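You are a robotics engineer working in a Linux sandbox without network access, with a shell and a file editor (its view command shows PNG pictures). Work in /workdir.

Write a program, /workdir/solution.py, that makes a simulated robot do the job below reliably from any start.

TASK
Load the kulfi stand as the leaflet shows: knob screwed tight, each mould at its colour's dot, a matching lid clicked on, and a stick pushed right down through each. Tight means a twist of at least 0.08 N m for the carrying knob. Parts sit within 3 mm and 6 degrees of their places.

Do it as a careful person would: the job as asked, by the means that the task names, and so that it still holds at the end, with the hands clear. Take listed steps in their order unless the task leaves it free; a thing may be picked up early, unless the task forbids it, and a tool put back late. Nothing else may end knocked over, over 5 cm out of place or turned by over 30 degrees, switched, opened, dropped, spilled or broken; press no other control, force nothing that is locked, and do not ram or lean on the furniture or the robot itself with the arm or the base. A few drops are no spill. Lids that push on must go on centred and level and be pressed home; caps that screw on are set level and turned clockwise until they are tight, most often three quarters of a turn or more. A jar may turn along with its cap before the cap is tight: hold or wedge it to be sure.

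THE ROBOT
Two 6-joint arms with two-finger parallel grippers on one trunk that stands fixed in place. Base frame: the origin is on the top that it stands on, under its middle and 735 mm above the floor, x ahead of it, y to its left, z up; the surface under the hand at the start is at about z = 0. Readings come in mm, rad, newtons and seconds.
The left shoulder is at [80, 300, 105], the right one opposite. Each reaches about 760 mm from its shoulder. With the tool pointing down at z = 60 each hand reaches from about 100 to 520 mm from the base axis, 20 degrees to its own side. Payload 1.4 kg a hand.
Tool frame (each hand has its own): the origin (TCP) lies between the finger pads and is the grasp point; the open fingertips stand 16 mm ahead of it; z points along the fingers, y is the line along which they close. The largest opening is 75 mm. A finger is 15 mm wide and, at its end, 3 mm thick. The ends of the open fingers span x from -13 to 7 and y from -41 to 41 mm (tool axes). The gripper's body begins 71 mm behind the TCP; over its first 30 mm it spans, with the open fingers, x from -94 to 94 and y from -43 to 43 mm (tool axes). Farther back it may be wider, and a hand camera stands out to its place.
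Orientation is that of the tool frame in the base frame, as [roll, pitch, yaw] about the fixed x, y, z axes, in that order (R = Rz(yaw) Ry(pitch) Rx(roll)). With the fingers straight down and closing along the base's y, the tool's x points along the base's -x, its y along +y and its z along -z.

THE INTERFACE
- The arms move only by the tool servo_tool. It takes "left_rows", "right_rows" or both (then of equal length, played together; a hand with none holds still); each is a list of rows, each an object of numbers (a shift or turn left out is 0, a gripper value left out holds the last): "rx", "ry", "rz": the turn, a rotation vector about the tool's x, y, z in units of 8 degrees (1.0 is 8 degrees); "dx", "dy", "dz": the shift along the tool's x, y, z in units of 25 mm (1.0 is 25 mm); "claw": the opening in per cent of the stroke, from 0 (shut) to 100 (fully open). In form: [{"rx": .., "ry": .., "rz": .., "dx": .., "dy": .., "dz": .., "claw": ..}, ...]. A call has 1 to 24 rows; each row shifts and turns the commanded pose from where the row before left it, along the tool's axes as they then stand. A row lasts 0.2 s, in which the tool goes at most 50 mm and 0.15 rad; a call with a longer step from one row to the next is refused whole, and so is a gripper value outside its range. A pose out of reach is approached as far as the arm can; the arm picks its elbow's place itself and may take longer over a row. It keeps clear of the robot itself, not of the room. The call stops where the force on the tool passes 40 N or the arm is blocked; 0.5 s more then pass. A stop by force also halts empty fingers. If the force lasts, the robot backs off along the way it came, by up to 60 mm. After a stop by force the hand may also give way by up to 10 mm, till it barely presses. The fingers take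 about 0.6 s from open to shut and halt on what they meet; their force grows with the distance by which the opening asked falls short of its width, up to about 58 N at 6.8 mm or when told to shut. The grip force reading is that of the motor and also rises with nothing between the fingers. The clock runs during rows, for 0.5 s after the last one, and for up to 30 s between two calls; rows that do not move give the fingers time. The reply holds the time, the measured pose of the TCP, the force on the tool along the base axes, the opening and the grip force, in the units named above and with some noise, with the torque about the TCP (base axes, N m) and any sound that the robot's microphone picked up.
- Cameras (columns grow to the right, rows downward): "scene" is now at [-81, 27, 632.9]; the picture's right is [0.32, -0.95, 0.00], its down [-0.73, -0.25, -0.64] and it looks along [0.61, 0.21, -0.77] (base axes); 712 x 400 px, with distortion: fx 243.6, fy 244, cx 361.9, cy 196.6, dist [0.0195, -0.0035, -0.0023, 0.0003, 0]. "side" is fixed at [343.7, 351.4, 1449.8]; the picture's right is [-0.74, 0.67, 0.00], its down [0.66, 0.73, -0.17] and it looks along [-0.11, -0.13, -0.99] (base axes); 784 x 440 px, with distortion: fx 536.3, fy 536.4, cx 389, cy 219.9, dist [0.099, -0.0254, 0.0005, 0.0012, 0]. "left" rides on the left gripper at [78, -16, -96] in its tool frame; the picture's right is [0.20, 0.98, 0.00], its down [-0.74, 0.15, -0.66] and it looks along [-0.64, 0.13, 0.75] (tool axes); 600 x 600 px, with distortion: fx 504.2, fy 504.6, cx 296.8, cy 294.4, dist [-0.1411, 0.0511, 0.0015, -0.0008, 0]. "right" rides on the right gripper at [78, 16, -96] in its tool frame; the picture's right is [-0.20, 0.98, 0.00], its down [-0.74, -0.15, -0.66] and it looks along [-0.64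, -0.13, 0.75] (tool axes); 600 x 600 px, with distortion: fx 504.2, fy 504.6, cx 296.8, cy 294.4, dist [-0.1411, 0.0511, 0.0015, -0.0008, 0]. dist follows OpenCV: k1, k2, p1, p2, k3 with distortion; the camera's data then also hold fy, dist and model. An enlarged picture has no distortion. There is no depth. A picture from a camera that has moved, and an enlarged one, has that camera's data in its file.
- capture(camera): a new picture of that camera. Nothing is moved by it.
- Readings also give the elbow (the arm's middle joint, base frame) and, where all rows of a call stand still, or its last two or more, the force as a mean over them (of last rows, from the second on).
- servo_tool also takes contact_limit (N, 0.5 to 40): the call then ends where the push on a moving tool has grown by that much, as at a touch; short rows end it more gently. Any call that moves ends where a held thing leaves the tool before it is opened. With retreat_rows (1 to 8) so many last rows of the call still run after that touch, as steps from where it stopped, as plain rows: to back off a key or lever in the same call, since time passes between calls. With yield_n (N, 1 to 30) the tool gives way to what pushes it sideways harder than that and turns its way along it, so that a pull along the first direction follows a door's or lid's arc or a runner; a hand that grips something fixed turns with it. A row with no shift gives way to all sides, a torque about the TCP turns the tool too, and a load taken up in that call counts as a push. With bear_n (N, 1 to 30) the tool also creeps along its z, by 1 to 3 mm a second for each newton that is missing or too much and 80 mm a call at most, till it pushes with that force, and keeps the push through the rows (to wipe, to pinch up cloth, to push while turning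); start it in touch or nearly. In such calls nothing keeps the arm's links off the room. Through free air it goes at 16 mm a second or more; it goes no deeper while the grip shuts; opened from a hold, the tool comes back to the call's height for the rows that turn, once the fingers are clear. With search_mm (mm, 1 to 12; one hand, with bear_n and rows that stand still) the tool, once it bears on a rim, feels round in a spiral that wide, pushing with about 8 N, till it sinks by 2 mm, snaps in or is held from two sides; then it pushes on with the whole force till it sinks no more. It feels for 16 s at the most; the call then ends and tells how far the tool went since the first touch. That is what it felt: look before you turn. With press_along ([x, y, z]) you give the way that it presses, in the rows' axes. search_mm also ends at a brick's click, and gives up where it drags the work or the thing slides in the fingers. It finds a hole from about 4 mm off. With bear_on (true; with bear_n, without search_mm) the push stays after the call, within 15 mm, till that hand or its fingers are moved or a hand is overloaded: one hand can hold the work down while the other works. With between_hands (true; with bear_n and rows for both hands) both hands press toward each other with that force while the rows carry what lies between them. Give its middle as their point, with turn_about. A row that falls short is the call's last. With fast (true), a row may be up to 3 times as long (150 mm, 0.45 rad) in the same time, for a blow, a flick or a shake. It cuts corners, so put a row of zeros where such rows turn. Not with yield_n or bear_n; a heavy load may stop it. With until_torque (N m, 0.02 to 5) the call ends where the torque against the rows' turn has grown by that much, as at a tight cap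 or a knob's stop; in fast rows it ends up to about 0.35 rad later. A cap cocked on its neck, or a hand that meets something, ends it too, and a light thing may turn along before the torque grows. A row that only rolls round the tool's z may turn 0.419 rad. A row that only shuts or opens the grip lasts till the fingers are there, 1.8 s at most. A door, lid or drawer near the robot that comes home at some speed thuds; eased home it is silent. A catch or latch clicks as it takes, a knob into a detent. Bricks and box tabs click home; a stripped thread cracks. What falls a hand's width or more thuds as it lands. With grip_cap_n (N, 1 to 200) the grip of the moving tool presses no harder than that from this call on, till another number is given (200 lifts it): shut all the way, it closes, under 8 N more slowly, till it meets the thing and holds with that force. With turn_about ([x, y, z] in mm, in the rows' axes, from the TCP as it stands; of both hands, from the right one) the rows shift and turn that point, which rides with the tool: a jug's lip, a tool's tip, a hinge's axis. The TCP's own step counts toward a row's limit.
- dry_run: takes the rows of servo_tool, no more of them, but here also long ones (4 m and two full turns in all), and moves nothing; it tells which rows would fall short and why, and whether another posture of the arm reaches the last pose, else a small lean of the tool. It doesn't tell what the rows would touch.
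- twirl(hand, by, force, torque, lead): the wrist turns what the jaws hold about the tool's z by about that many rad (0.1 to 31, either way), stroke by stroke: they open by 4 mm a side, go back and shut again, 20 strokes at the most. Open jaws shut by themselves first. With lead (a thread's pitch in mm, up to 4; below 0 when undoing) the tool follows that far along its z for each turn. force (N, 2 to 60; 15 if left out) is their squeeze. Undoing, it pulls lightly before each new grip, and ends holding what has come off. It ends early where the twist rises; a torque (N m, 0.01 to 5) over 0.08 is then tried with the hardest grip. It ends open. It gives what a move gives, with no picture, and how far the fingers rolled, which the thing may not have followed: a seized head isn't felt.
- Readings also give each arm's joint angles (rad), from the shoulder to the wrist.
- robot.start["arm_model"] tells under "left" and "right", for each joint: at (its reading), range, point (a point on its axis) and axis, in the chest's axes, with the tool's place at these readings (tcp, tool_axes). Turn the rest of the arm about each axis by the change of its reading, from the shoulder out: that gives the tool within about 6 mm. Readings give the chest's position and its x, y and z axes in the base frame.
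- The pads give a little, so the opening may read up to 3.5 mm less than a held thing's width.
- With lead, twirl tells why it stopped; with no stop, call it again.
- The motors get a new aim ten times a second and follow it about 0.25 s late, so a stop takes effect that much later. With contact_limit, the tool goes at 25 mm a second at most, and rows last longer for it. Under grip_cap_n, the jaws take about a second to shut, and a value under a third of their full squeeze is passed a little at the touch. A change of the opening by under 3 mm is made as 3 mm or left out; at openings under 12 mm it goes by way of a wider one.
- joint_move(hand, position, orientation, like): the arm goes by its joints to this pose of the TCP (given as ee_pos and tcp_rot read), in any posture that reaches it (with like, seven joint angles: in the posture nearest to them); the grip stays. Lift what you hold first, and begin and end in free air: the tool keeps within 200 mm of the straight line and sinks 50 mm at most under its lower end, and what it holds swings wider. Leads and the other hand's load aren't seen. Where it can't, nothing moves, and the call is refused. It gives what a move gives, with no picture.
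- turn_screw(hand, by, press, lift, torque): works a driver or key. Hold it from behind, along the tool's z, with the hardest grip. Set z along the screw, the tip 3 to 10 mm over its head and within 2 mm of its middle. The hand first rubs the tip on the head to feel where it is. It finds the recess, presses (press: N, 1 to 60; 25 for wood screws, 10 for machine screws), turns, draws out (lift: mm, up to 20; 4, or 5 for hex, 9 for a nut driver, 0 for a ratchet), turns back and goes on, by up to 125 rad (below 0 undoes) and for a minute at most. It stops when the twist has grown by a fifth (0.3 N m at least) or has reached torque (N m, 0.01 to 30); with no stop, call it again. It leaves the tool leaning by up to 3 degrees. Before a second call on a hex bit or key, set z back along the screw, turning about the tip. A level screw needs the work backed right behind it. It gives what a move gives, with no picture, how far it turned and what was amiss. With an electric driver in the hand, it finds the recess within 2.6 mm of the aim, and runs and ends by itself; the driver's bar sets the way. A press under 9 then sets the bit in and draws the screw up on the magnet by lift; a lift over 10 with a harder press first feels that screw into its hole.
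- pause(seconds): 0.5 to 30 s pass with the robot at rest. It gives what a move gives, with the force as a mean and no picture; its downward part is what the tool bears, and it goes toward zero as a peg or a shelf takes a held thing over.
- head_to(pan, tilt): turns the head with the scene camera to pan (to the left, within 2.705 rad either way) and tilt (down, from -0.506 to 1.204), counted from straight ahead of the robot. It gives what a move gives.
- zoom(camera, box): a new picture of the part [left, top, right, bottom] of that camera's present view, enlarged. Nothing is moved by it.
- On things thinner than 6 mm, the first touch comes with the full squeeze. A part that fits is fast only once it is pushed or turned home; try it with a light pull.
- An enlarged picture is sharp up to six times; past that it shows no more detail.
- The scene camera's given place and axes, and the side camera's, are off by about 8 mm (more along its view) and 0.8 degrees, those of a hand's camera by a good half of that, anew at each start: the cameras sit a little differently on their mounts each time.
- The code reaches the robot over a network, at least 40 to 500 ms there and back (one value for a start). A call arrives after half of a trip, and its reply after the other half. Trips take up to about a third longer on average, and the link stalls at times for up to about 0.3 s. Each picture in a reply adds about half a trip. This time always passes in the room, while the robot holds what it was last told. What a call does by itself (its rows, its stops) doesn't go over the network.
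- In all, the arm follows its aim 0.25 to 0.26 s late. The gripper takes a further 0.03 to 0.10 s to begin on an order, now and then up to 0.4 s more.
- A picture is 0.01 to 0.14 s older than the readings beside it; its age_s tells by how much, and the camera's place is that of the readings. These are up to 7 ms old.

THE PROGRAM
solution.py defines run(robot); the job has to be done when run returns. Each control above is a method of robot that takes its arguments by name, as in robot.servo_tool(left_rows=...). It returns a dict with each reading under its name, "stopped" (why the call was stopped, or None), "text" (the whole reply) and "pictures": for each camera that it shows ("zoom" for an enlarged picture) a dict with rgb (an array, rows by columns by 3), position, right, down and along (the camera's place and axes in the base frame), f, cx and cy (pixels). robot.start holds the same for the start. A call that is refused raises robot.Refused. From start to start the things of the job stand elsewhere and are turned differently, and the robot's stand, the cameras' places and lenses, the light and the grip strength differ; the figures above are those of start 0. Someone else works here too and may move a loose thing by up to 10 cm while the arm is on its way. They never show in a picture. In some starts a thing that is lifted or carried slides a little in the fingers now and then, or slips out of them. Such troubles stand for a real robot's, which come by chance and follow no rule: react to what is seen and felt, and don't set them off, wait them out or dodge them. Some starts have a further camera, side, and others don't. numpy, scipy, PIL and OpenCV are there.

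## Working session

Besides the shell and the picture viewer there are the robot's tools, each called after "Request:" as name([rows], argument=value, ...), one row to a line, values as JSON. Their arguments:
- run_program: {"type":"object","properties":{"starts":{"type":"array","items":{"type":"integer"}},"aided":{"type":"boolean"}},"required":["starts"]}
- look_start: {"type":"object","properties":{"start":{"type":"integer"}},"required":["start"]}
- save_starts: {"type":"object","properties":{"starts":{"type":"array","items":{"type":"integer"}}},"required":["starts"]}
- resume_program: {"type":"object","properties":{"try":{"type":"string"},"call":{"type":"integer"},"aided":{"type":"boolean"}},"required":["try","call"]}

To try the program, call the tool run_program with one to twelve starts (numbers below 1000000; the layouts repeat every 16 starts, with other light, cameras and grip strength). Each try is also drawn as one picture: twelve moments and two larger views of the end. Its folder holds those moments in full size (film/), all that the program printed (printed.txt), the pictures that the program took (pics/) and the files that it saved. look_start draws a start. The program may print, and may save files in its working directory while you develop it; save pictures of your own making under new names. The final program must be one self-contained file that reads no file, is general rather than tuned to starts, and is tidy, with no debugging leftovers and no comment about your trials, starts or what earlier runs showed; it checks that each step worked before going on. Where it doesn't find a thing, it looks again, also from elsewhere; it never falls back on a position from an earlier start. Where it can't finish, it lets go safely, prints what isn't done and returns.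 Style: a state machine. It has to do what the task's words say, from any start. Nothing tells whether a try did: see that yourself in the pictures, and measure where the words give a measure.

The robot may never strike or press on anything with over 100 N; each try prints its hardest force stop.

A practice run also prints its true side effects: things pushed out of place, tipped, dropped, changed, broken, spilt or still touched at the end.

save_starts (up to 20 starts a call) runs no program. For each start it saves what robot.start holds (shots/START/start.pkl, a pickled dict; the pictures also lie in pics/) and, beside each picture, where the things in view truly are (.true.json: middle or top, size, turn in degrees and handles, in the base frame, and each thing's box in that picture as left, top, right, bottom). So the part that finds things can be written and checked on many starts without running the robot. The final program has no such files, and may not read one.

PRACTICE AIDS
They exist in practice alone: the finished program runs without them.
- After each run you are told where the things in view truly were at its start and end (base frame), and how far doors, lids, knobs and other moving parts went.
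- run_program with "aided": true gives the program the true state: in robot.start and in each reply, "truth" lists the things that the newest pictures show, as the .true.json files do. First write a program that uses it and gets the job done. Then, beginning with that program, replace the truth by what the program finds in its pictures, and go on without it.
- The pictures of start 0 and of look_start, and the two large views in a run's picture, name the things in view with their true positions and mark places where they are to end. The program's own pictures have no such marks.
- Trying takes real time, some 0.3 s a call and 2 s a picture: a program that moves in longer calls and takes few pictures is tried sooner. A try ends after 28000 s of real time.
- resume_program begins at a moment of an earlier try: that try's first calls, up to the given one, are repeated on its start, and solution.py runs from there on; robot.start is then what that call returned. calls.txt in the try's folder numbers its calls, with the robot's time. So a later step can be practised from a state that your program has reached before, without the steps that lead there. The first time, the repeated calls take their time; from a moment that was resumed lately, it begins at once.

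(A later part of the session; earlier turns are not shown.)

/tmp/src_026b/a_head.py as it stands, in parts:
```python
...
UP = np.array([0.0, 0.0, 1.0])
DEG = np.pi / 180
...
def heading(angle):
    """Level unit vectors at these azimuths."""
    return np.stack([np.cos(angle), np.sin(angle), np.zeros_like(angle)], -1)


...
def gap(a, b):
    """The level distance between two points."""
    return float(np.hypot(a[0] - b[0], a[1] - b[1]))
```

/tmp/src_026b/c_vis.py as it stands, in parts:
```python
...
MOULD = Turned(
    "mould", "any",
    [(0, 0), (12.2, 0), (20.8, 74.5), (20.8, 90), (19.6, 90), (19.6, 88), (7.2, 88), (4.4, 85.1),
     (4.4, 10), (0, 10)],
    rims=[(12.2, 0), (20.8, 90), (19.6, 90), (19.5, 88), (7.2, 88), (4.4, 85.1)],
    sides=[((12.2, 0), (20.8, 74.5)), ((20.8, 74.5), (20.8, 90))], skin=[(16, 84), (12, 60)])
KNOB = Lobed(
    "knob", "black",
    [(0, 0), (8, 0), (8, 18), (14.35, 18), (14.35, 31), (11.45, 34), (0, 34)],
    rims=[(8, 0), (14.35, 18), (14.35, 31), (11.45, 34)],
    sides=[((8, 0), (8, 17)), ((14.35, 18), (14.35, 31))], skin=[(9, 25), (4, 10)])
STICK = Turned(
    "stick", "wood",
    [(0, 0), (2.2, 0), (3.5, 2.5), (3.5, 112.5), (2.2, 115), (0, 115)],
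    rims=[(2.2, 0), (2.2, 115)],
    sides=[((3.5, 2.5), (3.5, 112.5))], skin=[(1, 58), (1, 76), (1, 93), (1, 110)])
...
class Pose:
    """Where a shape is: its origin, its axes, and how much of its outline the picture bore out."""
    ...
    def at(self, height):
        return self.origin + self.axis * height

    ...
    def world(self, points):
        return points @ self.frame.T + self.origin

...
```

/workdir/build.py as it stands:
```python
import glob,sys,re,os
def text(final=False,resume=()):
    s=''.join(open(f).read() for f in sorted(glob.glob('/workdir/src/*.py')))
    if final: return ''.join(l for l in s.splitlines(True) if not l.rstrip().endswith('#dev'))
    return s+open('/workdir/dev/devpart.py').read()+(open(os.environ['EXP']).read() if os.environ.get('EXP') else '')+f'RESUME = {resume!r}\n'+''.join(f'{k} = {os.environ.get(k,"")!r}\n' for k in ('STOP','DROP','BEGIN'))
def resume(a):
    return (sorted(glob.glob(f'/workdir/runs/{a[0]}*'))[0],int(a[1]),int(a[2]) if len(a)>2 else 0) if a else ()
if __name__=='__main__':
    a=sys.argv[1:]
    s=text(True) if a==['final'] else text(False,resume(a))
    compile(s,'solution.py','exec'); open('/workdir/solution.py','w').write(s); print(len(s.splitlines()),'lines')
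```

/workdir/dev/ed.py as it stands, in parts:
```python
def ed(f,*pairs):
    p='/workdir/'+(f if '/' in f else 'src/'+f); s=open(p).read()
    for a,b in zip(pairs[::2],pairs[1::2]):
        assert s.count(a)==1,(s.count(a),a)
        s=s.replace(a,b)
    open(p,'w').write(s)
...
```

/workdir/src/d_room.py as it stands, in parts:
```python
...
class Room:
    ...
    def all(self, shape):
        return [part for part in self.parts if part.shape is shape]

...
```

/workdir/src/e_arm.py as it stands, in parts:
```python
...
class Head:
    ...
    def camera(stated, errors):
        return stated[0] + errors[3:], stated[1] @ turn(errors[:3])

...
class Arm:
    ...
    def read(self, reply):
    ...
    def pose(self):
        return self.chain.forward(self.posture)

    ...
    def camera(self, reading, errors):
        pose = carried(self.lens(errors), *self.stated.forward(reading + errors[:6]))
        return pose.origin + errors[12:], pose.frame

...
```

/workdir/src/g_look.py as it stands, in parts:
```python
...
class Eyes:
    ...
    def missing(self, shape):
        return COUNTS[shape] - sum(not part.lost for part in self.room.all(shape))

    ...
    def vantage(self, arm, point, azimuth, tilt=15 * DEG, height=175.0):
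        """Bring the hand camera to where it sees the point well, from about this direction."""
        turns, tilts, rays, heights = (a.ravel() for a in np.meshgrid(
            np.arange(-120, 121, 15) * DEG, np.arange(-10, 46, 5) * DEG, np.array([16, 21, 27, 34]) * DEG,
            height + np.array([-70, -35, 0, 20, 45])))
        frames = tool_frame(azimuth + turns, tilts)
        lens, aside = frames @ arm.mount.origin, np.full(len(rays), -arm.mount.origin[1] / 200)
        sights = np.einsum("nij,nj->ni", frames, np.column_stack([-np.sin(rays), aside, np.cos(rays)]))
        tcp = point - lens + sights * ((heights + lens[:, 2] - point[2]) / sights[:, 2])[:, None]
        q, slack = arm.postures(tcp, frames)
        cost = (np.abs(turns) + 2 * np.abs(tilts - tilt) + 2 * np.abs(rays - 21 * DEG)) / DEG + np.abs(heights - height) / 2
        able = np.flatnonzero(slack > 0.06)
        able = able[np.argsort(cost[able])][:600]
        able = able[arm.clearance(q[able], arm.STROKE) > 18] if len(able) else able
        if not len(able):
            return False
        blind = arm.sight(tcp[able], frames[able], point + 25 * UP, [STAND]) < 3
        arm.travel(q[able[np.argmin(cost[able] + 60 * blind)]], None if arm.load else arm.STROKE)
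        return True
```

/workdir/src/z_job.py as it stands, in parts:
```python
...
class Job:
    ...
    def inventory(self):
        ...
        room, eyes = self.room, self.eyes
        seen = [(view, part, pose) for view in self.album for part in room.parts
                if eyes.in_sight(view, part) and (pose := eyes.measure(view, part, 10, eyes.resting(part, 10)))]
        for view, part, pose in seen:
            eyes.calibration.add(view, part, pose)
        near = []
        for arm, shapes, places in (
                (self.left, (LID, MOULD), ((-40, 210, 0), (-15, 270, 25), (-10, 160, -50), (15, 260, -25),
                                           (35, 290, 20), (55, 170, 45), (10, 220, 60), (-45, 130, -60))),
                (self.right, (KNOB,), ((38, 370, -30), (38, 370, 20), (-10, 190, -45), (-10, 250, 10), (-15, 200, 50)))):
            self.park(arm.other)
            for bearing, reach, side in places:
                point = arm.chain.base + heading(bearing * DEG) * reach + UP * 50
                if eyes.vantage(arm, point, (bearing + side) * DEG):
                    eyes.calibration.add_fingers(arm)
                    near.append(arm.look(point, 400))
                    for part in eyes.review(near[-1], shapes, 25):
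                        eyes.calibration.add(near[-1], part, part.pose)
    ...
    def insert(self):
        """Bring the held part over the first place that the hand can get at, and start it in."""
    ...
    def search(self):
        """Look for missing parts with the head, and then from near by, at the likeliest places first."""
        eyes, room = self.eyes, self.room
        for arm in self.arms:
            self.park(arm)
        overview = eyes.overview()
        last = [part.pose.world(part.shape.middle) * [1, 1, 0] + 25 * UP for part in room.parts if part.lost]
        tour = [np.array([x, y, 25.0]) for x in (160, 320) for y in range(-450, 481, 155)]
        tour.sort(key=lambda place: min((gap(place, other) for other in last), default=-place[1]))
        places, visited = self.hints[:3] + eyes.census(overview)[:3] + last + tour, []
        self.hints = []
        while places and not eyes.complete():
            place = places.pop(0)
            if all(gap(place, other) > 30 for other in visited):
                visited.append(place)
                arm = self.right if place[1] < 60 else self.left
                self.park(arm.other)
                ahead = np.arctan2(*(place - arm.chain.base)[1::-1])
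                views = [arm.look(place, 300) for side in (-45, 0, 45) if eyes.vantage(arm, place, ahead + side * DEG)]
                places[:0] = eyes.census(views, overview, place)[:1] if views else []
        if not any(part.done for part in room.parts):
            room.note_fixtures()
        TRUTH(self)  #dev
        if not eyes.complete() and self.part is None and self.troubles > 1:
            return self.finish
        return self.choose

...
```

```bash
cd /workdir && cat dev/ed.py && python3 - <<'E'
import sys; sys.path.insert(0,'dev')
from ed import *
ed('src/z_job.py',"""                                           (35, 290, 20), (55, 170, 45), (10, 220, 60), (-45, 130, -60))),
                (self.right, (KNOB,), ((38, 370, -30), (38, 370, 20), (-10, 190, -45), (-10, 250, 10), (-15, 200, 50)))):""",
"""                                           (35, 290, 20), (55, 170, 45), (65, 210, -20), (10, 220, 60), (-45, 130, -60))),
                (self.right, (KNOB,), ((38, 370, -30), (38, 370, 20), (-10, 190, -45), (-10, 250, 10), (-15, 200, 50),
                                       (-10, 110, 90), (-10, 110, -90)))):""",
"""        tour.sort(key=lambda place: min((gap(place, other) for other in last), default=-place[1]))""",
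"""        kin = [part.pose.origin for part in room.parts if eyes.missing(part.shape) > 0]
        tour.sort(key=lambda place: min((gap(place, other) for other in last or kin), default=0))""")
ed('src/g_look.py','''"""Bring the hand camera to where it sees the point well, from about this direction."""''','''"""Bring the hand camera to a new place where it sees the point well, from about this direction."""''',
"""        able = np.flatnonzero(slack > 0.06)
        able = able[np.argsort(cost[able])][:600]""","""        cost += 90 * (np.linalg.norm(tcp + lens - Pose(*arm.pose).world(arm.mount.origin), axis=1) < 30)
        able = np.flatnonzero(slack > 0.06)
        able = able[np.argsort(cost[able])][:600]""")
E
cat > /tmp/t1.py <<'E'
exec(open('/workdir/dev/x0.py').read())
for run,call in (('026_start38',77),('026_start35',74),('026_start32',74)):
    job=at(run,call)
    def travel(arm):
        def f(q,o=None): arm.reading=q-arm.errors[:6]
        return f
    for arm,places in ((job.left,((55,170,45),(65,210,-20),(10,220,60))),(job.right,((-10,190,-45),(-10,250,10),(-15,200,50),(-10,110,90),(-10,110,-90)))):
        arm.travel=travel(arm)
        for b,r,s in places:
            p=arm.chain.base+heading(b*DEG)*r+UP*50
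            ok=job.eyes.vantage(arm,p,(b+s)*DEG)
            eye,fr=arm.camera(arm.reading,arm.errors)
            out=[]
            for part in job.room.parts:
                if part.shape in (STICK,MOULD):
                    pts=np.array([part.pose.at(32),part.pose.at(part.shape.height)]); l=(pts-eye)@fr; u=l[:,:2]/l[:,2:]
                    if (np.abs(u)<0.56).all() and (l[:,2]>0).all(): out.append(tuple(int(x) for x in part.pose.origin[:2]))
            pts=np.array([[158,-282,44],[158,-282,132.]]); l=(pts-eye)@fr
            print(run,arm.hand,(b,r,s),ok,eye.round(),out,(l[:,:2]/l[:,2:]).round(2).tolist() if arm is job.right else '')
E
python3 /tmp/t1.py
```

```text
def ed(f,*pairs):
    p='/workdir/'+(f if '/' in f else 'src/'+f); s=open(p).read()
    for a,b in zip(pairs[::2],pairs[1::2]):
        assert s.count(a)==1,(s.count(a),a)
        s=s.replace(a,b)
    open(p,'w').write(s)
def between(f,a,b,new):
    p='/workdir/'+(f if '/' in f else 'src/'+f); s=open(p).read(); i=s.index(a); j=s.index(b,i) if b else len(s)
    open(p,'w').write(s[:i]+new+s[j:])
026_start38 left (55, 170, 45) True [200. 326. 245.] [(233, 513), (158, 428)] 
026_start38 left (65, 210, -20) True [ 62. 370. 245.] [(236, 427), (311, 508), (233, 513), (158, 428)] 
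026_start38 left (10, 220, 60) True [256. 212. 254.] [(312, 428), (236, 427), (311, 508), (233, 513), (158, 428)] 
026_start38 right (-10, 190, -45) True [ 198. -207.  249.] [(319, -334), (299, -285), (247, -335), (174, -332)] [[-0.48, -0.86], [-0.67, -0.59]]
026_start38 right (-10, 250, 10) True [ 182. -325.  249.] [(319, -334), (299, -285)] [[0.3, -2.04], [0.76, -2.76]]
026_start38 right (-15, 200, 50) True [ 144. -418.  249.] [(319, -334), (299, -285), (247, -335), (231, -288)] [[0.61, -0.76], [0.89, -0.49]]
026_start38 right (-10, 110, 90) True [  99. -362.  214.] [(319, -334), (299, -285), (247, -335), (231, -288)] [[0.24, -0.55], [0.38, -0.17]]
026_start38 right (-10, 110, -90) True [ 208. -272.  237.] [(247, -335), (174, -332)] [[-0.26, -0.64], [-0.43, -0.49]]
026_start35 left (55, 170, 45) True [208. 303. 248.] [(211, 458)] 
026_start35 left (65, 210, -20) True [ 67. 379. 248.] [(211, 458)] 
026_start35 left (10, 220, 60) True [252. 200. 248.] [(366, 378), (286, 376), (211, 378), (287, 457), (211, 458), (361, 457)] 
026_start35 right (-10, 190, -45) True [ 179. -226.  244.] [(341, -336), (366, -387), (291, -385), (271, -336), (222, -385), (201, -337)] [[-0.35, -0.94], [-0.49, -0.68]]
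026_start35 right (-10, 250, 10) True [ 148. -329.  244.] [(341, -336), (366, -387), (291, -385), (271, -336)] [[0.33, -1.45], [0.65, -1.44]]
026_start35 right (-15, 200, 50) True [ 133. -412.  244.] [(341, -336), (366, -387), (291, -385), (271, -336)] [[0.55, -0.71], [0.8, -0.43]]
026_start35 right (-10, 110, 90) True [ 144. -341.  212.] [] [[0.08, -0.2], [0.11, 0.11]]
026_start35 right (-10, 110, -90) True [  88. -247.  209.] [(366, -387), (291, -385), (271, -336), (222, -385), (201, -337)] [[0.16, -0.64], [0.28, -0.24]]
026_start32 left (55, 170, 45) True [194. 334. 244.] [(210, 509)] 
026_start32 left (65, 210, -20) True [ 65. 382. 244.] [(288, 509), (360, 508), (210, 509)] 
026_start32 left (10, 220, 60) True [254. 223. 252.] [(363, 429), (288, 428), (288, 509), (360, 508), (210, 509)] 
026_start32 right (-10, 190, -45) True [ 192. -229.  251.] [(370, -333), (294, -336), (230, -332)] [[-0.46, -1.05], [-0.64, -0.83]]
026_start32 right (-10, 250, 10) True [ 163. -327.  251.] [(349, -283), (370, -333), (294, -336), (280, -284)] [[0.29, -1.7], [0.63, -1.89]]
026_start32 right (-15, 200, 50) True [ 146. -406.  251.] [(349, -283), (370, -333), (294, -336), (280, -284), (230, -332), (207, -282)] [[0.56, -0.83], [0.83, -0.57]]
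026_start32 right (-10, 110, 90) True [  80. -364.  216.] [(349, -283), (370, -333), (294, -336), (280, -284), (230, -332), (207, -282)] [[0.18, -0.47], [0.28, -0.1]]
026_start32 right (-10, 110, -90) True [  67. -258.  216.] [(349, -283), (370, -333), (294, -336), (280, -284), (230, -332), (207, -282)] [[0.14, -0.56], [0.24, -0.18]]
```

```bash
cd /workdir && python3 build.py && free -m && tail -c 200 solution.py
```

```text
2426 lines
               total        used        free      shared  buff/cache   available
Mem:            3984         405        3405          13         422        3579
Swap:              0           0           0
except Exception: LOG(traceback.format_exc()); print(traceback.format_exc()[-500:])
    LOG('END real', time.time() - DEV['t0'], 'cpu', time.process_time())
RESUME = ()
STOP = ''
DROP = ''
BEGIN = ''
```

Request:
run_program(starts=[48,57,56,50,52,55,59,60,61], aided=true)

```text
start 48: the program ran to its end; ended at 1555 s after 1085 calls; force stops 0; side effects: none; picture: runs/028_start48/film.png
truly, at the start (base frame, mm): pista kulfi mould middle [288.0, 505.0, 57.0], turned -90.0 degrees; bamboo stick middle [208.0, -285.0, 70.0], turned -90.0 degrees; mango kulfi mould middle [128.0, 431.0, 17.0], turned -101.0 degrees; bamboo stick middle [278.0, -285.0, 70.0], turned -90.0 degrees; rose kulfi mould middle [363.0, 505.0, 57.0], turned -90.0 degrees; bamboo stick middle [348.0, -285.0, 70.0], turned -90.0 degrees; pista kulfi mould middle [363.0, 425.0, 57.0], turned -90.0 degrees; bamboo stick middle [228.0, -335.0, 70.0], turned -90.0 degrees; mango kulfi mould middle [213.0, 505.0, 57.0], turned -90.0 degrees; bamboo stick middle [298.0, -335.0, 70.0], turned -90.0 degrees; rose kulfi mould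 middle [288.0, 425.0, 57.0], turned -90.0 degrees; bamboo stick middle [368.0, -335.0, 70.0], turned -90.0 degrees; carrying knob middle [373.0, -20.0, 29.0], turned -90.0 degrees; mould lid middle [288.0, 250.0, 21.0], turned -90.0 degrees; mould lid middle [367.0, 335.0, 21.0], turned -90.0 degrees; mould lid middle [191.0, 323.0, 21.0], turned 2.0 degrees
truly, at the end (base frame, mm): pista kulfi mould middle [281.0, -205.0, 63.0], turned 158.0 degrees; bamboo stick middle [341.0, -106.0, 101.0], turned -44.0 degrees; mango kulfi mould middle [339.0, -172.0, 63.0], turned 154.0 degrees; bamboo stick middle [340.0, -172.0, 101.0], turned 18.0 degrees; rose kulfi mould middle [224.0, -173.0, 63.0], turned 130.0 degrees; bamboo stick middle [281.0, -205.0, 101.0], turned -28.0 degrees; pista kulfi mould middle [282.0, -74.0, 63.0], turned 173.0 degrees; bamboo stick middle [282.0, -75.0, 101.0], turned -7.0 degrees; mango kulfi mould middle [225.0, -106.0, 63.0], turned 59.0 degrees; bamboo stick middle [225.0, -106.0, 101.0], turned -26.0 degrees; rose kulfi mould middle [340.0, -107.0, 63.0], turned 108.0 degrees; bamboo stick middle [223.0, -173.0, 101.0], turned -39.0 degrees; carrying knob middle [282.0, -139.0, 147.0], turned -37.0 degrees; mould lid middle [281.0, -205.0, 107.0], turned -143.0 degrees; mould lid middle [225.0, -106.0, 107.0], turned 106.0 degrees; mould lid middle [340.0, -107.0, 107.0], turned -109.0 degrees
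The kulfi stand is loaded.

start 57: the program ran to its end; ended at 2760 s after 1324 calls; force stops 0; side effects: none; picture: runs/028_start57/film.png
truly, at the start (base frame, mm): pista kulfi mould middle [288.0, 455.0, 57.0], turned -90.0 degrees; bamboo stick middle [208.0, -335.0, 70.0], turned -90.0 degrees; mango kulfi mould middle [213.0, 375.0, 57.0], turned -90.0 degrees; bamboo stick middle [278.0, -335.0, 70.0], turned -90.0 degrees; rose kulfi mould middle [363.0, 455.0, 57.0], turned -90.0 degrees; bamboo stick middle [348.0, -335.0, 70.0], turned -90.0 degrees; pista kulfi mould middle [363.0, 375.0, 57.0], turned -90.0 degrees; bamboo stick middle [228.0, -385.0, 70.0], turned -90.0 degrees; mango kulfi mould middle [127.0, 433.0, 16.0], turned 115.0 degrees; bamboo stick middle [298.0, -385.0, 70.0], turned -90.0 degrees; rose kulfi mould middle [288.0, 375.0, 57.0], turned -90.0 degrees; bamboo stick middle [368.0, -385.0, 70.0], turned -90.0 degrees; carrying knob middle [373.0, -70.0, 29.0], turned -90.0 degrees; mould lid middle [288.0, 200.0, 21.0], turned -90.0 degrees; mould lid middle [363.0, 307.0, 21.0], turned 80.0 degrees; mould lid middle [209.0, 285.0, 21.0], turned -90.0 degrees
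truly, at the end (base frame, mm): pista kulfi mould middle [281.0, -255.0, 63.0], turned 171.0 degrees; bamboo stick middle [204.0, -337.0, 69.0], turned -89.0 degrees; mango kulfi mould middle [225.0, -155.0, 63.0], turned 59.0 degrees; bamboo stick middle [339.0, -223.0, 101.0], turned -35.0 degrees; rose kulfi mould middle [223.0, -221.0, 63.0], turned 127.0 degrees; bamboo stick middle [282.0, -255.0, 101.0], turned -70.0 degrees; pista kulfi mould middle [283.0, -122.0, 63.0], turned 179.0 degrees; bamboo stick middle [340.0, -158.0, 101.0], turned -55.0 degrees; mango kulfi mould middle [339.0, -223.0, 63.0], turned -10.0 degrees; bamboo stick middle [283.0, -123.0, 101.0], turned -6.0 degrees; rose kulfi mould middle [340.0, -157.0, 63.0], turned 126.0 degrees; bamboo stick middle [225.0, -155.0, 101.0], turned -35.0 degrees; carrying knob middle [282.0, -189.0, 147.0], turned -106.0 degrees; mould lid middle [283.0, -122.0, 107.0], turned -105.0 degrees; mould lid middle [225.0, -155.0, 107.0], turned -154.0 degrees; mould lid middle [340.0, -157.0, 107.0], turned 104.0 degrees
verify: the orange lid is not home
fetch: the green lid is not seen where it was
fetch: the stick is not seen where it was
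choose: a stick is missing
Not done: 1 x stick.

start 56: the program ran to its end; ended at 1441 s after 941 calls; force stops 0; side effects: none; picture: runs/028_start56/film.png
truly, at the start (base frame, mm): pista kulfi mould middle [284.0, 495.0, 57.0], turned -90.0 degrees; bamboo stick middle [208.0, -285.0, 70.0], turned -90.0 degrees; mango kulfi mould middle [209.0, 414.0, 57.0], turned -90.0 degrees; bamboo stick middle [278.0, -285.0, 70.0], turned -90.0 degrees; rose kulfi mould middle [359.0, 496.0, 57.0], turned -90.0 degrees; bamboo stick middle [348.0, -285.0, 70.0], turned -90.0 degrees; pista kulfi mould middle [359.0, 416.0, 57.0], turned -90.0 degrees; bamboo stick middle [228.0, -335.0, 70.0], turned -90.0 degrees; mango kulfi mould middle [209.0, 494.0, 57.0], turned -90.0 degrees; bamboo stick middle [298.0, -335.0, 70.0], turned -90.0 degrees; rose kulfi mould middle [284.0, 415.0, 57.0], turned -90.0 degrees; bamboo stick middle [368.0, -335.0, 70.0], turned -90.0 degrees; carrying knob middle [373.0, -20.0, 29.0], turned -90.0 degrees; mould lid middle [293.0, 211.0, 21.0], turned 173.0 degrees; mould lid middle [364.0, 326.0, 21.0], turned -90.0 degrees; mould lid middle [163.0, 338.0, 19.0], turned -71.0 degrees
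truly, at the end (base frame, mm): pista kulfi mould middle [277.0, -204.0, 63.0], turned 168.0 degrees; bamboo stick middle [208.0, -284.0, 70.0], turned -90.0 degrees; mango kulfi mould middle [335.0, -173.0, 63.0], turned 44.0 degrees; bamboo stick middle [278.0, -285.0, 70.0], turned -90.0 degrees; rose kulfi mould middle [222.0, -168.0, 63.0], turned 111.0 degrees; bamboo stick middle [348.0, -285.0, 70.0], turned -90.0 degrees; pista kulfi mould middle [282.0, -73.0, 63.0], turned 112.0 degrees; bamboo stick middle [224.0, -332.0, 69.0], turned -90.0 degrees; mango kulfi mould middle [223.0, -103.0, 63.0], turned 70.0 degrees; bamboo stick middle [298.0, -335.0, 70.0], turned -90.0 degrees; rose kulfi mould middle [338.0, -108.0, 63.0], turned 103.0 degrees; bamboo stick middle [368.0, -335.0, 70.0], turned -90.0 degrees; carrying knob middle [280.0, -138.0, 147.0], turned -54.0 degrees; mould lid middle [282.0, -73.0, 107.0], turned 111.0 degrees; mould lid middle [223.0, -103.0, 107.0], turned 103.0 degrees; mould lid middle [131.0, 358.0, 9.0], turned -73.0 degrees
fetch: the pink lid is not seen where it was
fetch: the left arm comes too near the robot itself
fetch: the left arm comes too near the robot itself
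recover: the left arm comes too near the robot itself
fetch: the left arm comes too near the robot itself
fetch: the left arm comes too near the robot itself
fetch: the left arm comes too near the robot itself
fetch: the left arm comes too near the robot itself
fetch: the hand was stopped short of the pink lid
recover: the left arm comes too near the robot itself
recover: the left arm comes too near the robot itself
recover: the left arm comes too near the robot itself
recover: the left arm comes too near the robot itself
recover: the left arm comes too near the robot itself
recover: the left arm comes too near the robot itself
recover: the left arm comes too near the robot itself
recover: the left arm comes too near the robot itself
recover: the left arm comes too near the robot itself
recover: the left arm comes too near the robot itself
recover: the left arm comes too near the robot itself
recover: the left arm comes too near the robot itself
recover: the left arm comes too near the robot itself
recover: the left arm comes too near the robot itself
recover: the left arm comes too near the robot itself
finish: the left arm comes too near the robot itself
finish: the left arm comes too near the robot itself
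finish: the left arm comes too near the robot itself
Not done: 1 x lid, 6 x stick.

start 50: the program ran to its end; ended at 1538 s after 1053 calls; force stops 0; side effects: none; picture: runs/028_start50/film.png
truly, at the start (base frame, mm): pista kulfi mould middle [262.0, 442.0, 57.0], turned -90.0 degrees; bamboo stick middle [208.0, -335.0, 70.0], turned -90.0 degrees; mango kulfi mould middle [188.0, 361.0, 57.0], turned -90.0 degrees; bamboo stick middle [278.0, -335.0, 70.0], turned -90.0 degrees; rose kulfi mould middle [337.0, 442.0, 57.0], turned -90.0 degrees; bamboo stick middle [348.0, -335.0, 70.0], turned -90.0 degrees; pista kulfi mould middle [338.0, 362.0, 57.0], turned -90.0 degrees; bamboo stick middle [228.0, -385.0, 70.0], turned -90.0 degrees; mango kulfi mould middle [187.0, 441.0, 57.0], turned -90.0 degrees; bamboo stick middle [298.0, -385.0, 70.0], turned -90.0 degrees; rose kulfi mould middle [263.0, 362.0, 57.0], turned -90.0 degrees; bamboo stick middle [368.0, -385.0, 70.0], turned -90.0 degrees; carrying knob middle [373.0, -70.0, 29.0], turned -90.0 degrees; mould lid middle [264.0, 187.0, 21.0], turned -90.0 degrees; mould lid middle [342.0, 272.0, 21.0], turned -90.0 degrees; mould lid middle [184.0, 271.0, 21.0], turned -90.0 degrees
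truly, at the end (base frame, mm): pista kulfi mould middle [281.0, -256.0, 63.0], turned 179.0 degrees; bamboo stick middle [341.0, -157.0, 101.0], turned -46.0 degrees; mango kulfi mould middle [339.0, -223.0, 63.0], turned 37.0 degrees; bamboo stick middle [283.0, -124.0, 101.0], turned 16.0 degrees; rose kulfi mould middle [226.0, -222.0, 63.0], turned 153.0 degrees; bamboo stick middle [224.0, -157.0, 101.0], turned -59.0 degrees; pista kulfi mould middle [284.0, -124.0, 63.0], turned -172.0 degrees; bamboo stick middle [338.0, -222.0, 101.0], turned -24.0 degrees; mango kulfi mould middle [225.0, -157.0, 63.0], turned 59.0 degrees; bamboo stick middle [282.0, -256.0, 101.0], turned -59.0 degrees; rose kulfi mould middle [341.0, -157.0, 63.0], turned 128.0 degrees; bamboo stick middle [226.0, -221.0, 101.0], turned -52.0 degrees; carrying knob middle [283.0, -189.0, 147.0], turned -98.0 degrees; mould lid middle [284.0, -124.0, 107.0], turned -134.0 degrees; mould lid middle [225.0, -157.0, 107.0], turned 127.0 degrees; mould lid middle [341.0, -157.0, 107.0], turned 114.0 degrees
The kulfi stand is loaded.

start 52: the program ran to its end; ended at 1478 s after 1052 calls; force stops 0; side effects: none; picture: runs/028_start52/film.png
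truly, at the start (base frame, mm): pista kulfi mould middle [288.0, 455.0, 57.0], turned -90.0 degrees; bamboo stick middle [208.0, -335.0, 70.0], turned -90.0 degrees; mango kulfi mould middle [213.0, 375.0, 57.0], turned -90.0 degrees; bamboo stick middle [278.0, -335.0, 70.0], turned -90.0 degrees; rose kulfi mould middle [363.0, 455.0, 57.0], turned -90.0 degrees; bamboo stick middle [348.0, -335.0, 70.0], turned -90.0 degrees; pista kulfi mould middle [363.0, 375.0, 57.0], turned -90.0 degrees; bamboo stick middle [228.0, -385.0, 70.0], turned -90.0 degrees; mango kulfi mould middle [213.0, 455.0, 57.0], turned -90.0 degrees; bamboo stick middle [298.0, -385.0, 70.0], turned -90.0 degrees; rose kulfi mould middle [288.0, 375.0, 57.0], turned -90.0 degrees; bamboo stick middle [368.0, -385.0, 70.0], turned -90.0 degrees; carrying knob middle [373.0, -70.0, 29.0], turned -90.0 degrees; mould lid middle [289.0, 189.0, 21.0], turned -144.0 degrees; mould lid middle [367.0, 285.0, 21.0], turned -90.0 degrees; mould lid middle [198.0, 231.0, 21.0], turned 135.0 degrees
truly, at the end (base frame, mm): pista kulfi mould middle [284.0, -256.0, 63.0], turned 174.0 degrees; bamboo stick middle [341.0, -156.0, 101.0], turned -37.0 degrees; mango kulfi mould middle [341.0, -223.0, 63.0], turned 52.0 degrees; bamboo stick middle [283.0, -123.0, 101.0], turned -17.0 degrees; rose kulfi mould middle [226.0, -222.0, 63.0], turned 150.0 degrees; bamboo stick middle [225.0, -156.0, 101.0], turned -67.0 degrees; pista kulfi mould middle [284.0, -123.0, 63.0], turned -171.0 degrees; bamboo stick middle [341.0, -223.0, 101.0], turned -58.0 degrees; mango kulfi mould middle [226.0, -156.0, 63.0], turned 75.0 degrees; bamboo stick middle [284.0, -255.0, 101.0], turned -60.0 degrees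; rose kulfi mould middle [341.0, -156.0, 63.0], turned 129.0 degrees; bamboo stick middle [227.0, -223.0, 101.0], turned -54.0 degrees; carrying knob middle [283.0, -189.0, 147.0], turned -149.0 degrees; mould lid middle [284.0, -123.0, 107.0], turned 166.0 degrees; mould lid middle [226.0, -156.0, 107.0], turned 120.0 degrees; mould lid middle [341.0, -157.0, 107.0], turned 10.0 degrees
The kulfi stand is loaded.

start 55: the program ran to its end; ended at 1788 s after 1080 calls; force stops 0; side effects: none; picture: runs/028_start55/film.png
truly, at the start (base frame, mm): pista kulfi mould middle [280.0, 454.0, 57.0], turned -90.0 degrees; bamboo stick middle [208.0, -335.0, 70.0], turned -90.0 degrees; mango kulfi mould middle [205.0, 375.0, 57.0], turned -90.0 degrees; bamboo stick middle [278.0, -335.0, 70.0], turned -90.0 degrees; rose kulfi mould middle [355.0, 454.0, 57.0], turned -90.0 degrees; bamboo stick middle [348.0, -335.0, 70.0], turned -90.0 degrees; pista kulfi mould middle [355.0, 374.0, 57.0], turned -90.0 degrees; bamboo stick middle [228.0, -385.0, 70.0], turned -90.0 degrees; mango kulfi mould middle [205.0, 455.0, 57.0], turned -90.0 degrees; bamboo stick middle [298.0, -385.0, 70.0], turned -90.0 degrees; rose kulfi mould middle [280.0, 374.0, 57.0], turned -90.0 degrees; carrying knob middle [373.0, -70.0, 29.0], turned -90.0 degrees; mould lid middle [279.0, 199.0, 21.0], turned -90.0 degrees; mould lid middle [358.0, 284.0, 21.0], turned -90.0 degrees; mould lid middle [200.0, 285.0, 21.0], turned -90.0 degrees; mould lid middle [358.0, 199.0, 21.0], turned -90.0 degrees
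truly, at the end (base frame, mm): pista kulfi mould middle [279.0, -254.0, 63.0], turned 161.0 degrees; bamboo stick middle [339.0, -157.0, 101.0], turned -59.0 degrees; mango kulfi mould middle [337.0, -223.0, 63.0], turned 9.0 degrees; bamboo stick middle [283.0, -122.0, 101.0], turned 28.0 degrees; rose kulfi mould middle [222.0, -218.0, 63.0], turned 117.0 degrees; bamboo stick middle [224.0, -154.0, 101.0], turned -59.0 degrees; pista kulfi mould middle [283.0, -122.0, 63.0], turned 168.0 degrees; bamboo stick middle [337.0, -224.0, 101.0], turned -21.0 degrees; mango kulfi mould middle [225.0, -154.0, 63.0], turned 57.0 degrees; bamboo stick middle [278.0, -254.0, 101.0], turned -58.0 degrees; rose kulfi mould middle [340.0, -157.0, 63.0], turned 105.0 degrees; bamboo stick middle [222.0, -219.0, 101.0], turned -41.0 degrees; carrying knob middle [280.0, -188.0, 147.0], turned -122.0 degrees; mould lid middle [283.0, -122.0, 107.0], turned -162.0 degrees; mould lid middle [225.0, -154.0, 107.0], turned 101.0 degrees; mould lid middle [340.0, -157.0, 107.0], turned 91.0 degrees
The kulfi stand is loaded.

start 59: the program ran to its end; ended at 1486 s after 1074 calls; force stops 0; side effects: none; picture: runs/028_start59/film.png
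truly, at the start (base frame, mm): pista kulfi mould middle [261.0, 450.0, 57.0], turned -87.0 degrees; bamboo stick middle [208.0, -335.0, 70.0], turned -90.0 degrees; mango kulfi mould middle [190.0, 366.0, 57.0], turned -87.0 degrees; bamboo stick middle [278.0, -335.0, 70.0], turned -90.0 degrees; rose kulfi mould middle [335.0, 455.0, 57.0], turned -87.0 degrees; bamboo stick middle [348.0, -335.0, 70.0], turned -90.0 degrees; pista kulfi mould middle [340.0, 375.0, 57.0], turned -87.0 degrees; bamboo stick middle [228.0, -385.0, 70.0], turned -90.0 degrees; bamboo stick middle [298.0, -385.0, 70.0], turned -90.0 degrees; rose kulfi mould middle [265.0, 370.0, 57.0], turned -87.0 degrees; bamboo stick middle [368.0, -385.0, 70.0], turned -90.0 degrees; carrying knob middle [373.0, -70.0, 29.0], turned -90.0 degrees; mould lid middle [272.0, 157.0, 21.0], turned -72.0 degrees; mould lid middle [349.0, 285.0, 21.0], turned -87.0 degrees; mould lid middle [165.0, 298.0, 21.0], turned -102.0 degrees; mould lid middle [355.0, 200.0, 21.0], turned -87.0 degrees
truly, at the end (base frame, mm): pista kulfi mould middle [280.0, -255.0, 63.0], turned 175.0 degrees; bamboo stick middle [341.0, -157.0, 101.0], turned -32.0 degrees; mango kulfi mould middle [339.0, -223.0, 63.0], turned 17.0 degrees; bamboo stick middle [284.0, -123.0, 101.0], turned -38.0 degrees; rose kulfi mould middle [223.0, -220.0, 63.0], turned 144.0 degrees; bamboo stick middle [225.0, -156.0, 101.0], turned -54.0 degrees; pista kulfi mould middle [284.0, -123.0, 63.0], turned -180.0 degrees; bamboo stick middle [338.0, -223.0, 101.0], turned -63.0 degrees; mango kulfi mould middle [225.0, -155.0, 63.0], turned 61.0 degrees; bamboo stick middle [279.0, -255.0, 101.0], turned -63.0 degrees; rose kulfi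 mould middle [340.0, -157.0, 63.0], turned 115.0 degrees; bamboo stick middle [222.0, -221.0, 101.0], turned -44.0 degrees; carrying knob middle [282.0, -189.0, 147.0], turned -108.0 degrees; mould lid middle [284.0, -123.0, 107.0], turned -50.0 degrees; mould lid middle [225.0, -155.0, 107.0], turned 132.0 degrees; mould lid middle [340.0, -157.0, 107.0], turned 143.0 degrees
The kulfi stand is loaded.

start 60: the program ran to its end; ended at 1813 s after 1306 calls; force stops 0; side effects: none; picture: runs/028_start60/film.png
truly, at the start (base frame, mm): pista kulfi mould middle [288.0, 455.0, 57.0], turned -90.0 degrees; bamboo stick middle [208.0, -335.0, 70.0], turned -90.0 degrees; mango kulfi mould middle [213.0, 375.0, 57.0], turned -90.0 degrees; bamboo stick middle [278.0, -335.0, 70.0], turned -90.0 degrees; rose kulfi mould middle [363.0, 455.0, 57.0], turned -90.0 degrees; bamboo stick middle [348.0, -335.0, 70.0], turned -90.0 degrees; pista kulfi mould middle [363.0, 375.0, 57.0], turned -90.0 degrees; bamboo stick middle [228.0, -385.0, 70.0], turned -90.0 degrees; mango kulfi mould middle [213.0, 455.0, 57.0], turned -90.0 degrees; bamboo stick middle [298.0, -385.0, 70.0], turned -90.0 degrees; rose kulfi mould middle [288.0, 375.0, 57.0], turned -90.0 degrees; carrying knob middle [373.0, -70.0, 29.0], turned -90.0 degrees; mould lid middle [288.0, 200.0, 21.0], turned -90.0 degrees; mould lid middle [359.0, 295.0, 21.0], turned -87.0 degrees; mould lid middle [209.0, 285.0, 21.0], turned -90.0 degrees; mould lid middle [367.0, 200.0, 21.0], turned -90.0 degrees
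truly, at the end (base frame, mm): pista kulfi mould middle [280.0, -254.0, 63.0], turned 172.0 degrees; bamboo stick middle [340.0, -157.0, 101.0], turned -45.0 degrees; mango kulfi mould middle [338.0, -223.0, 63.0], turned 42.0 degrees; bamboo stick middle [337.0, -223.0, 101.0], turned 12.0 degrees; rose kulfi mould middle [341.0, -158.0, 63.0], turned 142.0 degrees; bamboo stick middle [280.0, -255.0, 101.0], turned -67.0 degrees; pista kulfi mould middle [284.0, -122.0, 63.0], turned 177.0 degrees; bamboo stick middle [283.0, -122.0, 101.0], turned 5.0 degrees; mango kulfi mould middle [226.0, -153.0, 63.0], turned 73.0 degrees; bamboo stick middle [226.0, -153.0, 101.0], turned -30.0 degrees; rose kulfi mould middle [223.0, -219.0, 63.0], turned 109.0 degrees; bamboo stick middle [224.0, -220.0, 101.0], turned -44.0 degrees; carrying knob middle [282.0, -188.0, 147.0], turned -99.0 degrees; mould lid middle [284.0, -122.0, 107.0], turned -84.0 degrees; mould lid middle [226.0, -153.0, 107.0], turned 114.0 degrees; mould lid middle [341.0, -158.0, 107.0], turned 118.0 degrees
insert: the pink mould did not go in
insert: the pink mould did not go in
insert: the pink mould did not go in
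insert: the pink mould did not go in
insert: the pink mould did not go in
The kulfi stand is loaded.

start 61: the program ran to its end; ended at 1436 s after 1054 calls; force stops 0; side effects: none; picture: runs/028_start61/film.png
truly, at the start (base frame, mm): pista kulfi mould middle [274.0, 448.0, 57.0], turned -88.0 degrees; bamboo stick middle [208.0, -335.0, 70.0], turned -90.0 degrees; mango kulfi mould middle [202.0, 365.0, 57.0], turned -88.0 degrees; bamboo stick middle [278.0, -335.0, 70.0], turned -90.0 degrees; rose kulfi mould middle [349.0, 450.0, 57.0], turned -88.0 degrees; bamboo stick middle [348.0, -335.0, 70.0], turned -90.0 degrees; pista kulfi mould middle [352.0, 370.0, 57.0], turned -88.0 degrees; bamboo stick middle [228.0, -385.0, 70.0], turned -90.0 degrees; mango kulfi mould middle [199.0, 445.0, 57.0], turned -88.0 degrees; bamboo stick middle [298.0, -385.0, 70.0], turned -90.0 degrees; rose kulfi mould middle [277.0, 368.0, 57.0], turned -88.0 degrees; bamboo stick middle [368.0, -385.0, 70.0], turned -90.0 degrees; carrying knob middle [373.0, -70.0, 29.0], turned -90.0 degrees; mould lid middle [283.0, 193.0, 21.0], turned -88.0 degrees; mould lid middle [352.0, 267.0, 21.0], turned 141.0 degrees; mould lid middle [165.0, 290.0, 21.0], turned -3.0 degrees
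truly, at the end (base frame, mm): pista kulfi mould middle [279.0, -255.0, 63.0], turned 157.0 degrees; bamboo stick middle [341.0, -158.0, 101.0], turned -35.0 degrees; mango kulfi mould middle [338.0, -223.0, 63.0], turned 22.0 degrees; bamboo stick middle [286.0, -123.0, 101.0], turned 14.0 degrees; rose kulfi mould middle [223.0, -220.0, 63.0], turned 131.0 degrees; bamboo stick middle [225.0, -155.0, 101.0], turned -63.0 degrees; pista kulfi mould middle [285.0, -123.0, 63.0], turned 169.0 degrees; bamboo stick middle [338.0, -223.0, 101.0], turned -48.0 degrees; mango kulfi mould middle [226.0, -154.0, 63.0], turned 47.0 degrees; bamboo stick middle [279.0, -256.0, 101.0], turned -62.0 degrees; rose kulfi mould middle [340.0, -158.0, 63.0], turned 105.0 degrees; bamboo stick middle [222.0, -220.0, 101.0], turned -44.0 degrees; carrying knob middle [282.0, -189.0, 147.0], turned -107.0 degrees; mould lid middle [285.0, -123.0, 107.0], turned -160.0 degrees; mould lid middle [226.0, -154.0, 107.0], turned -18.0 degrees; mould lid middle [340.0, -158.0, 107.0], turned 160.0 degrees
The kulfi stand is loaded.
```

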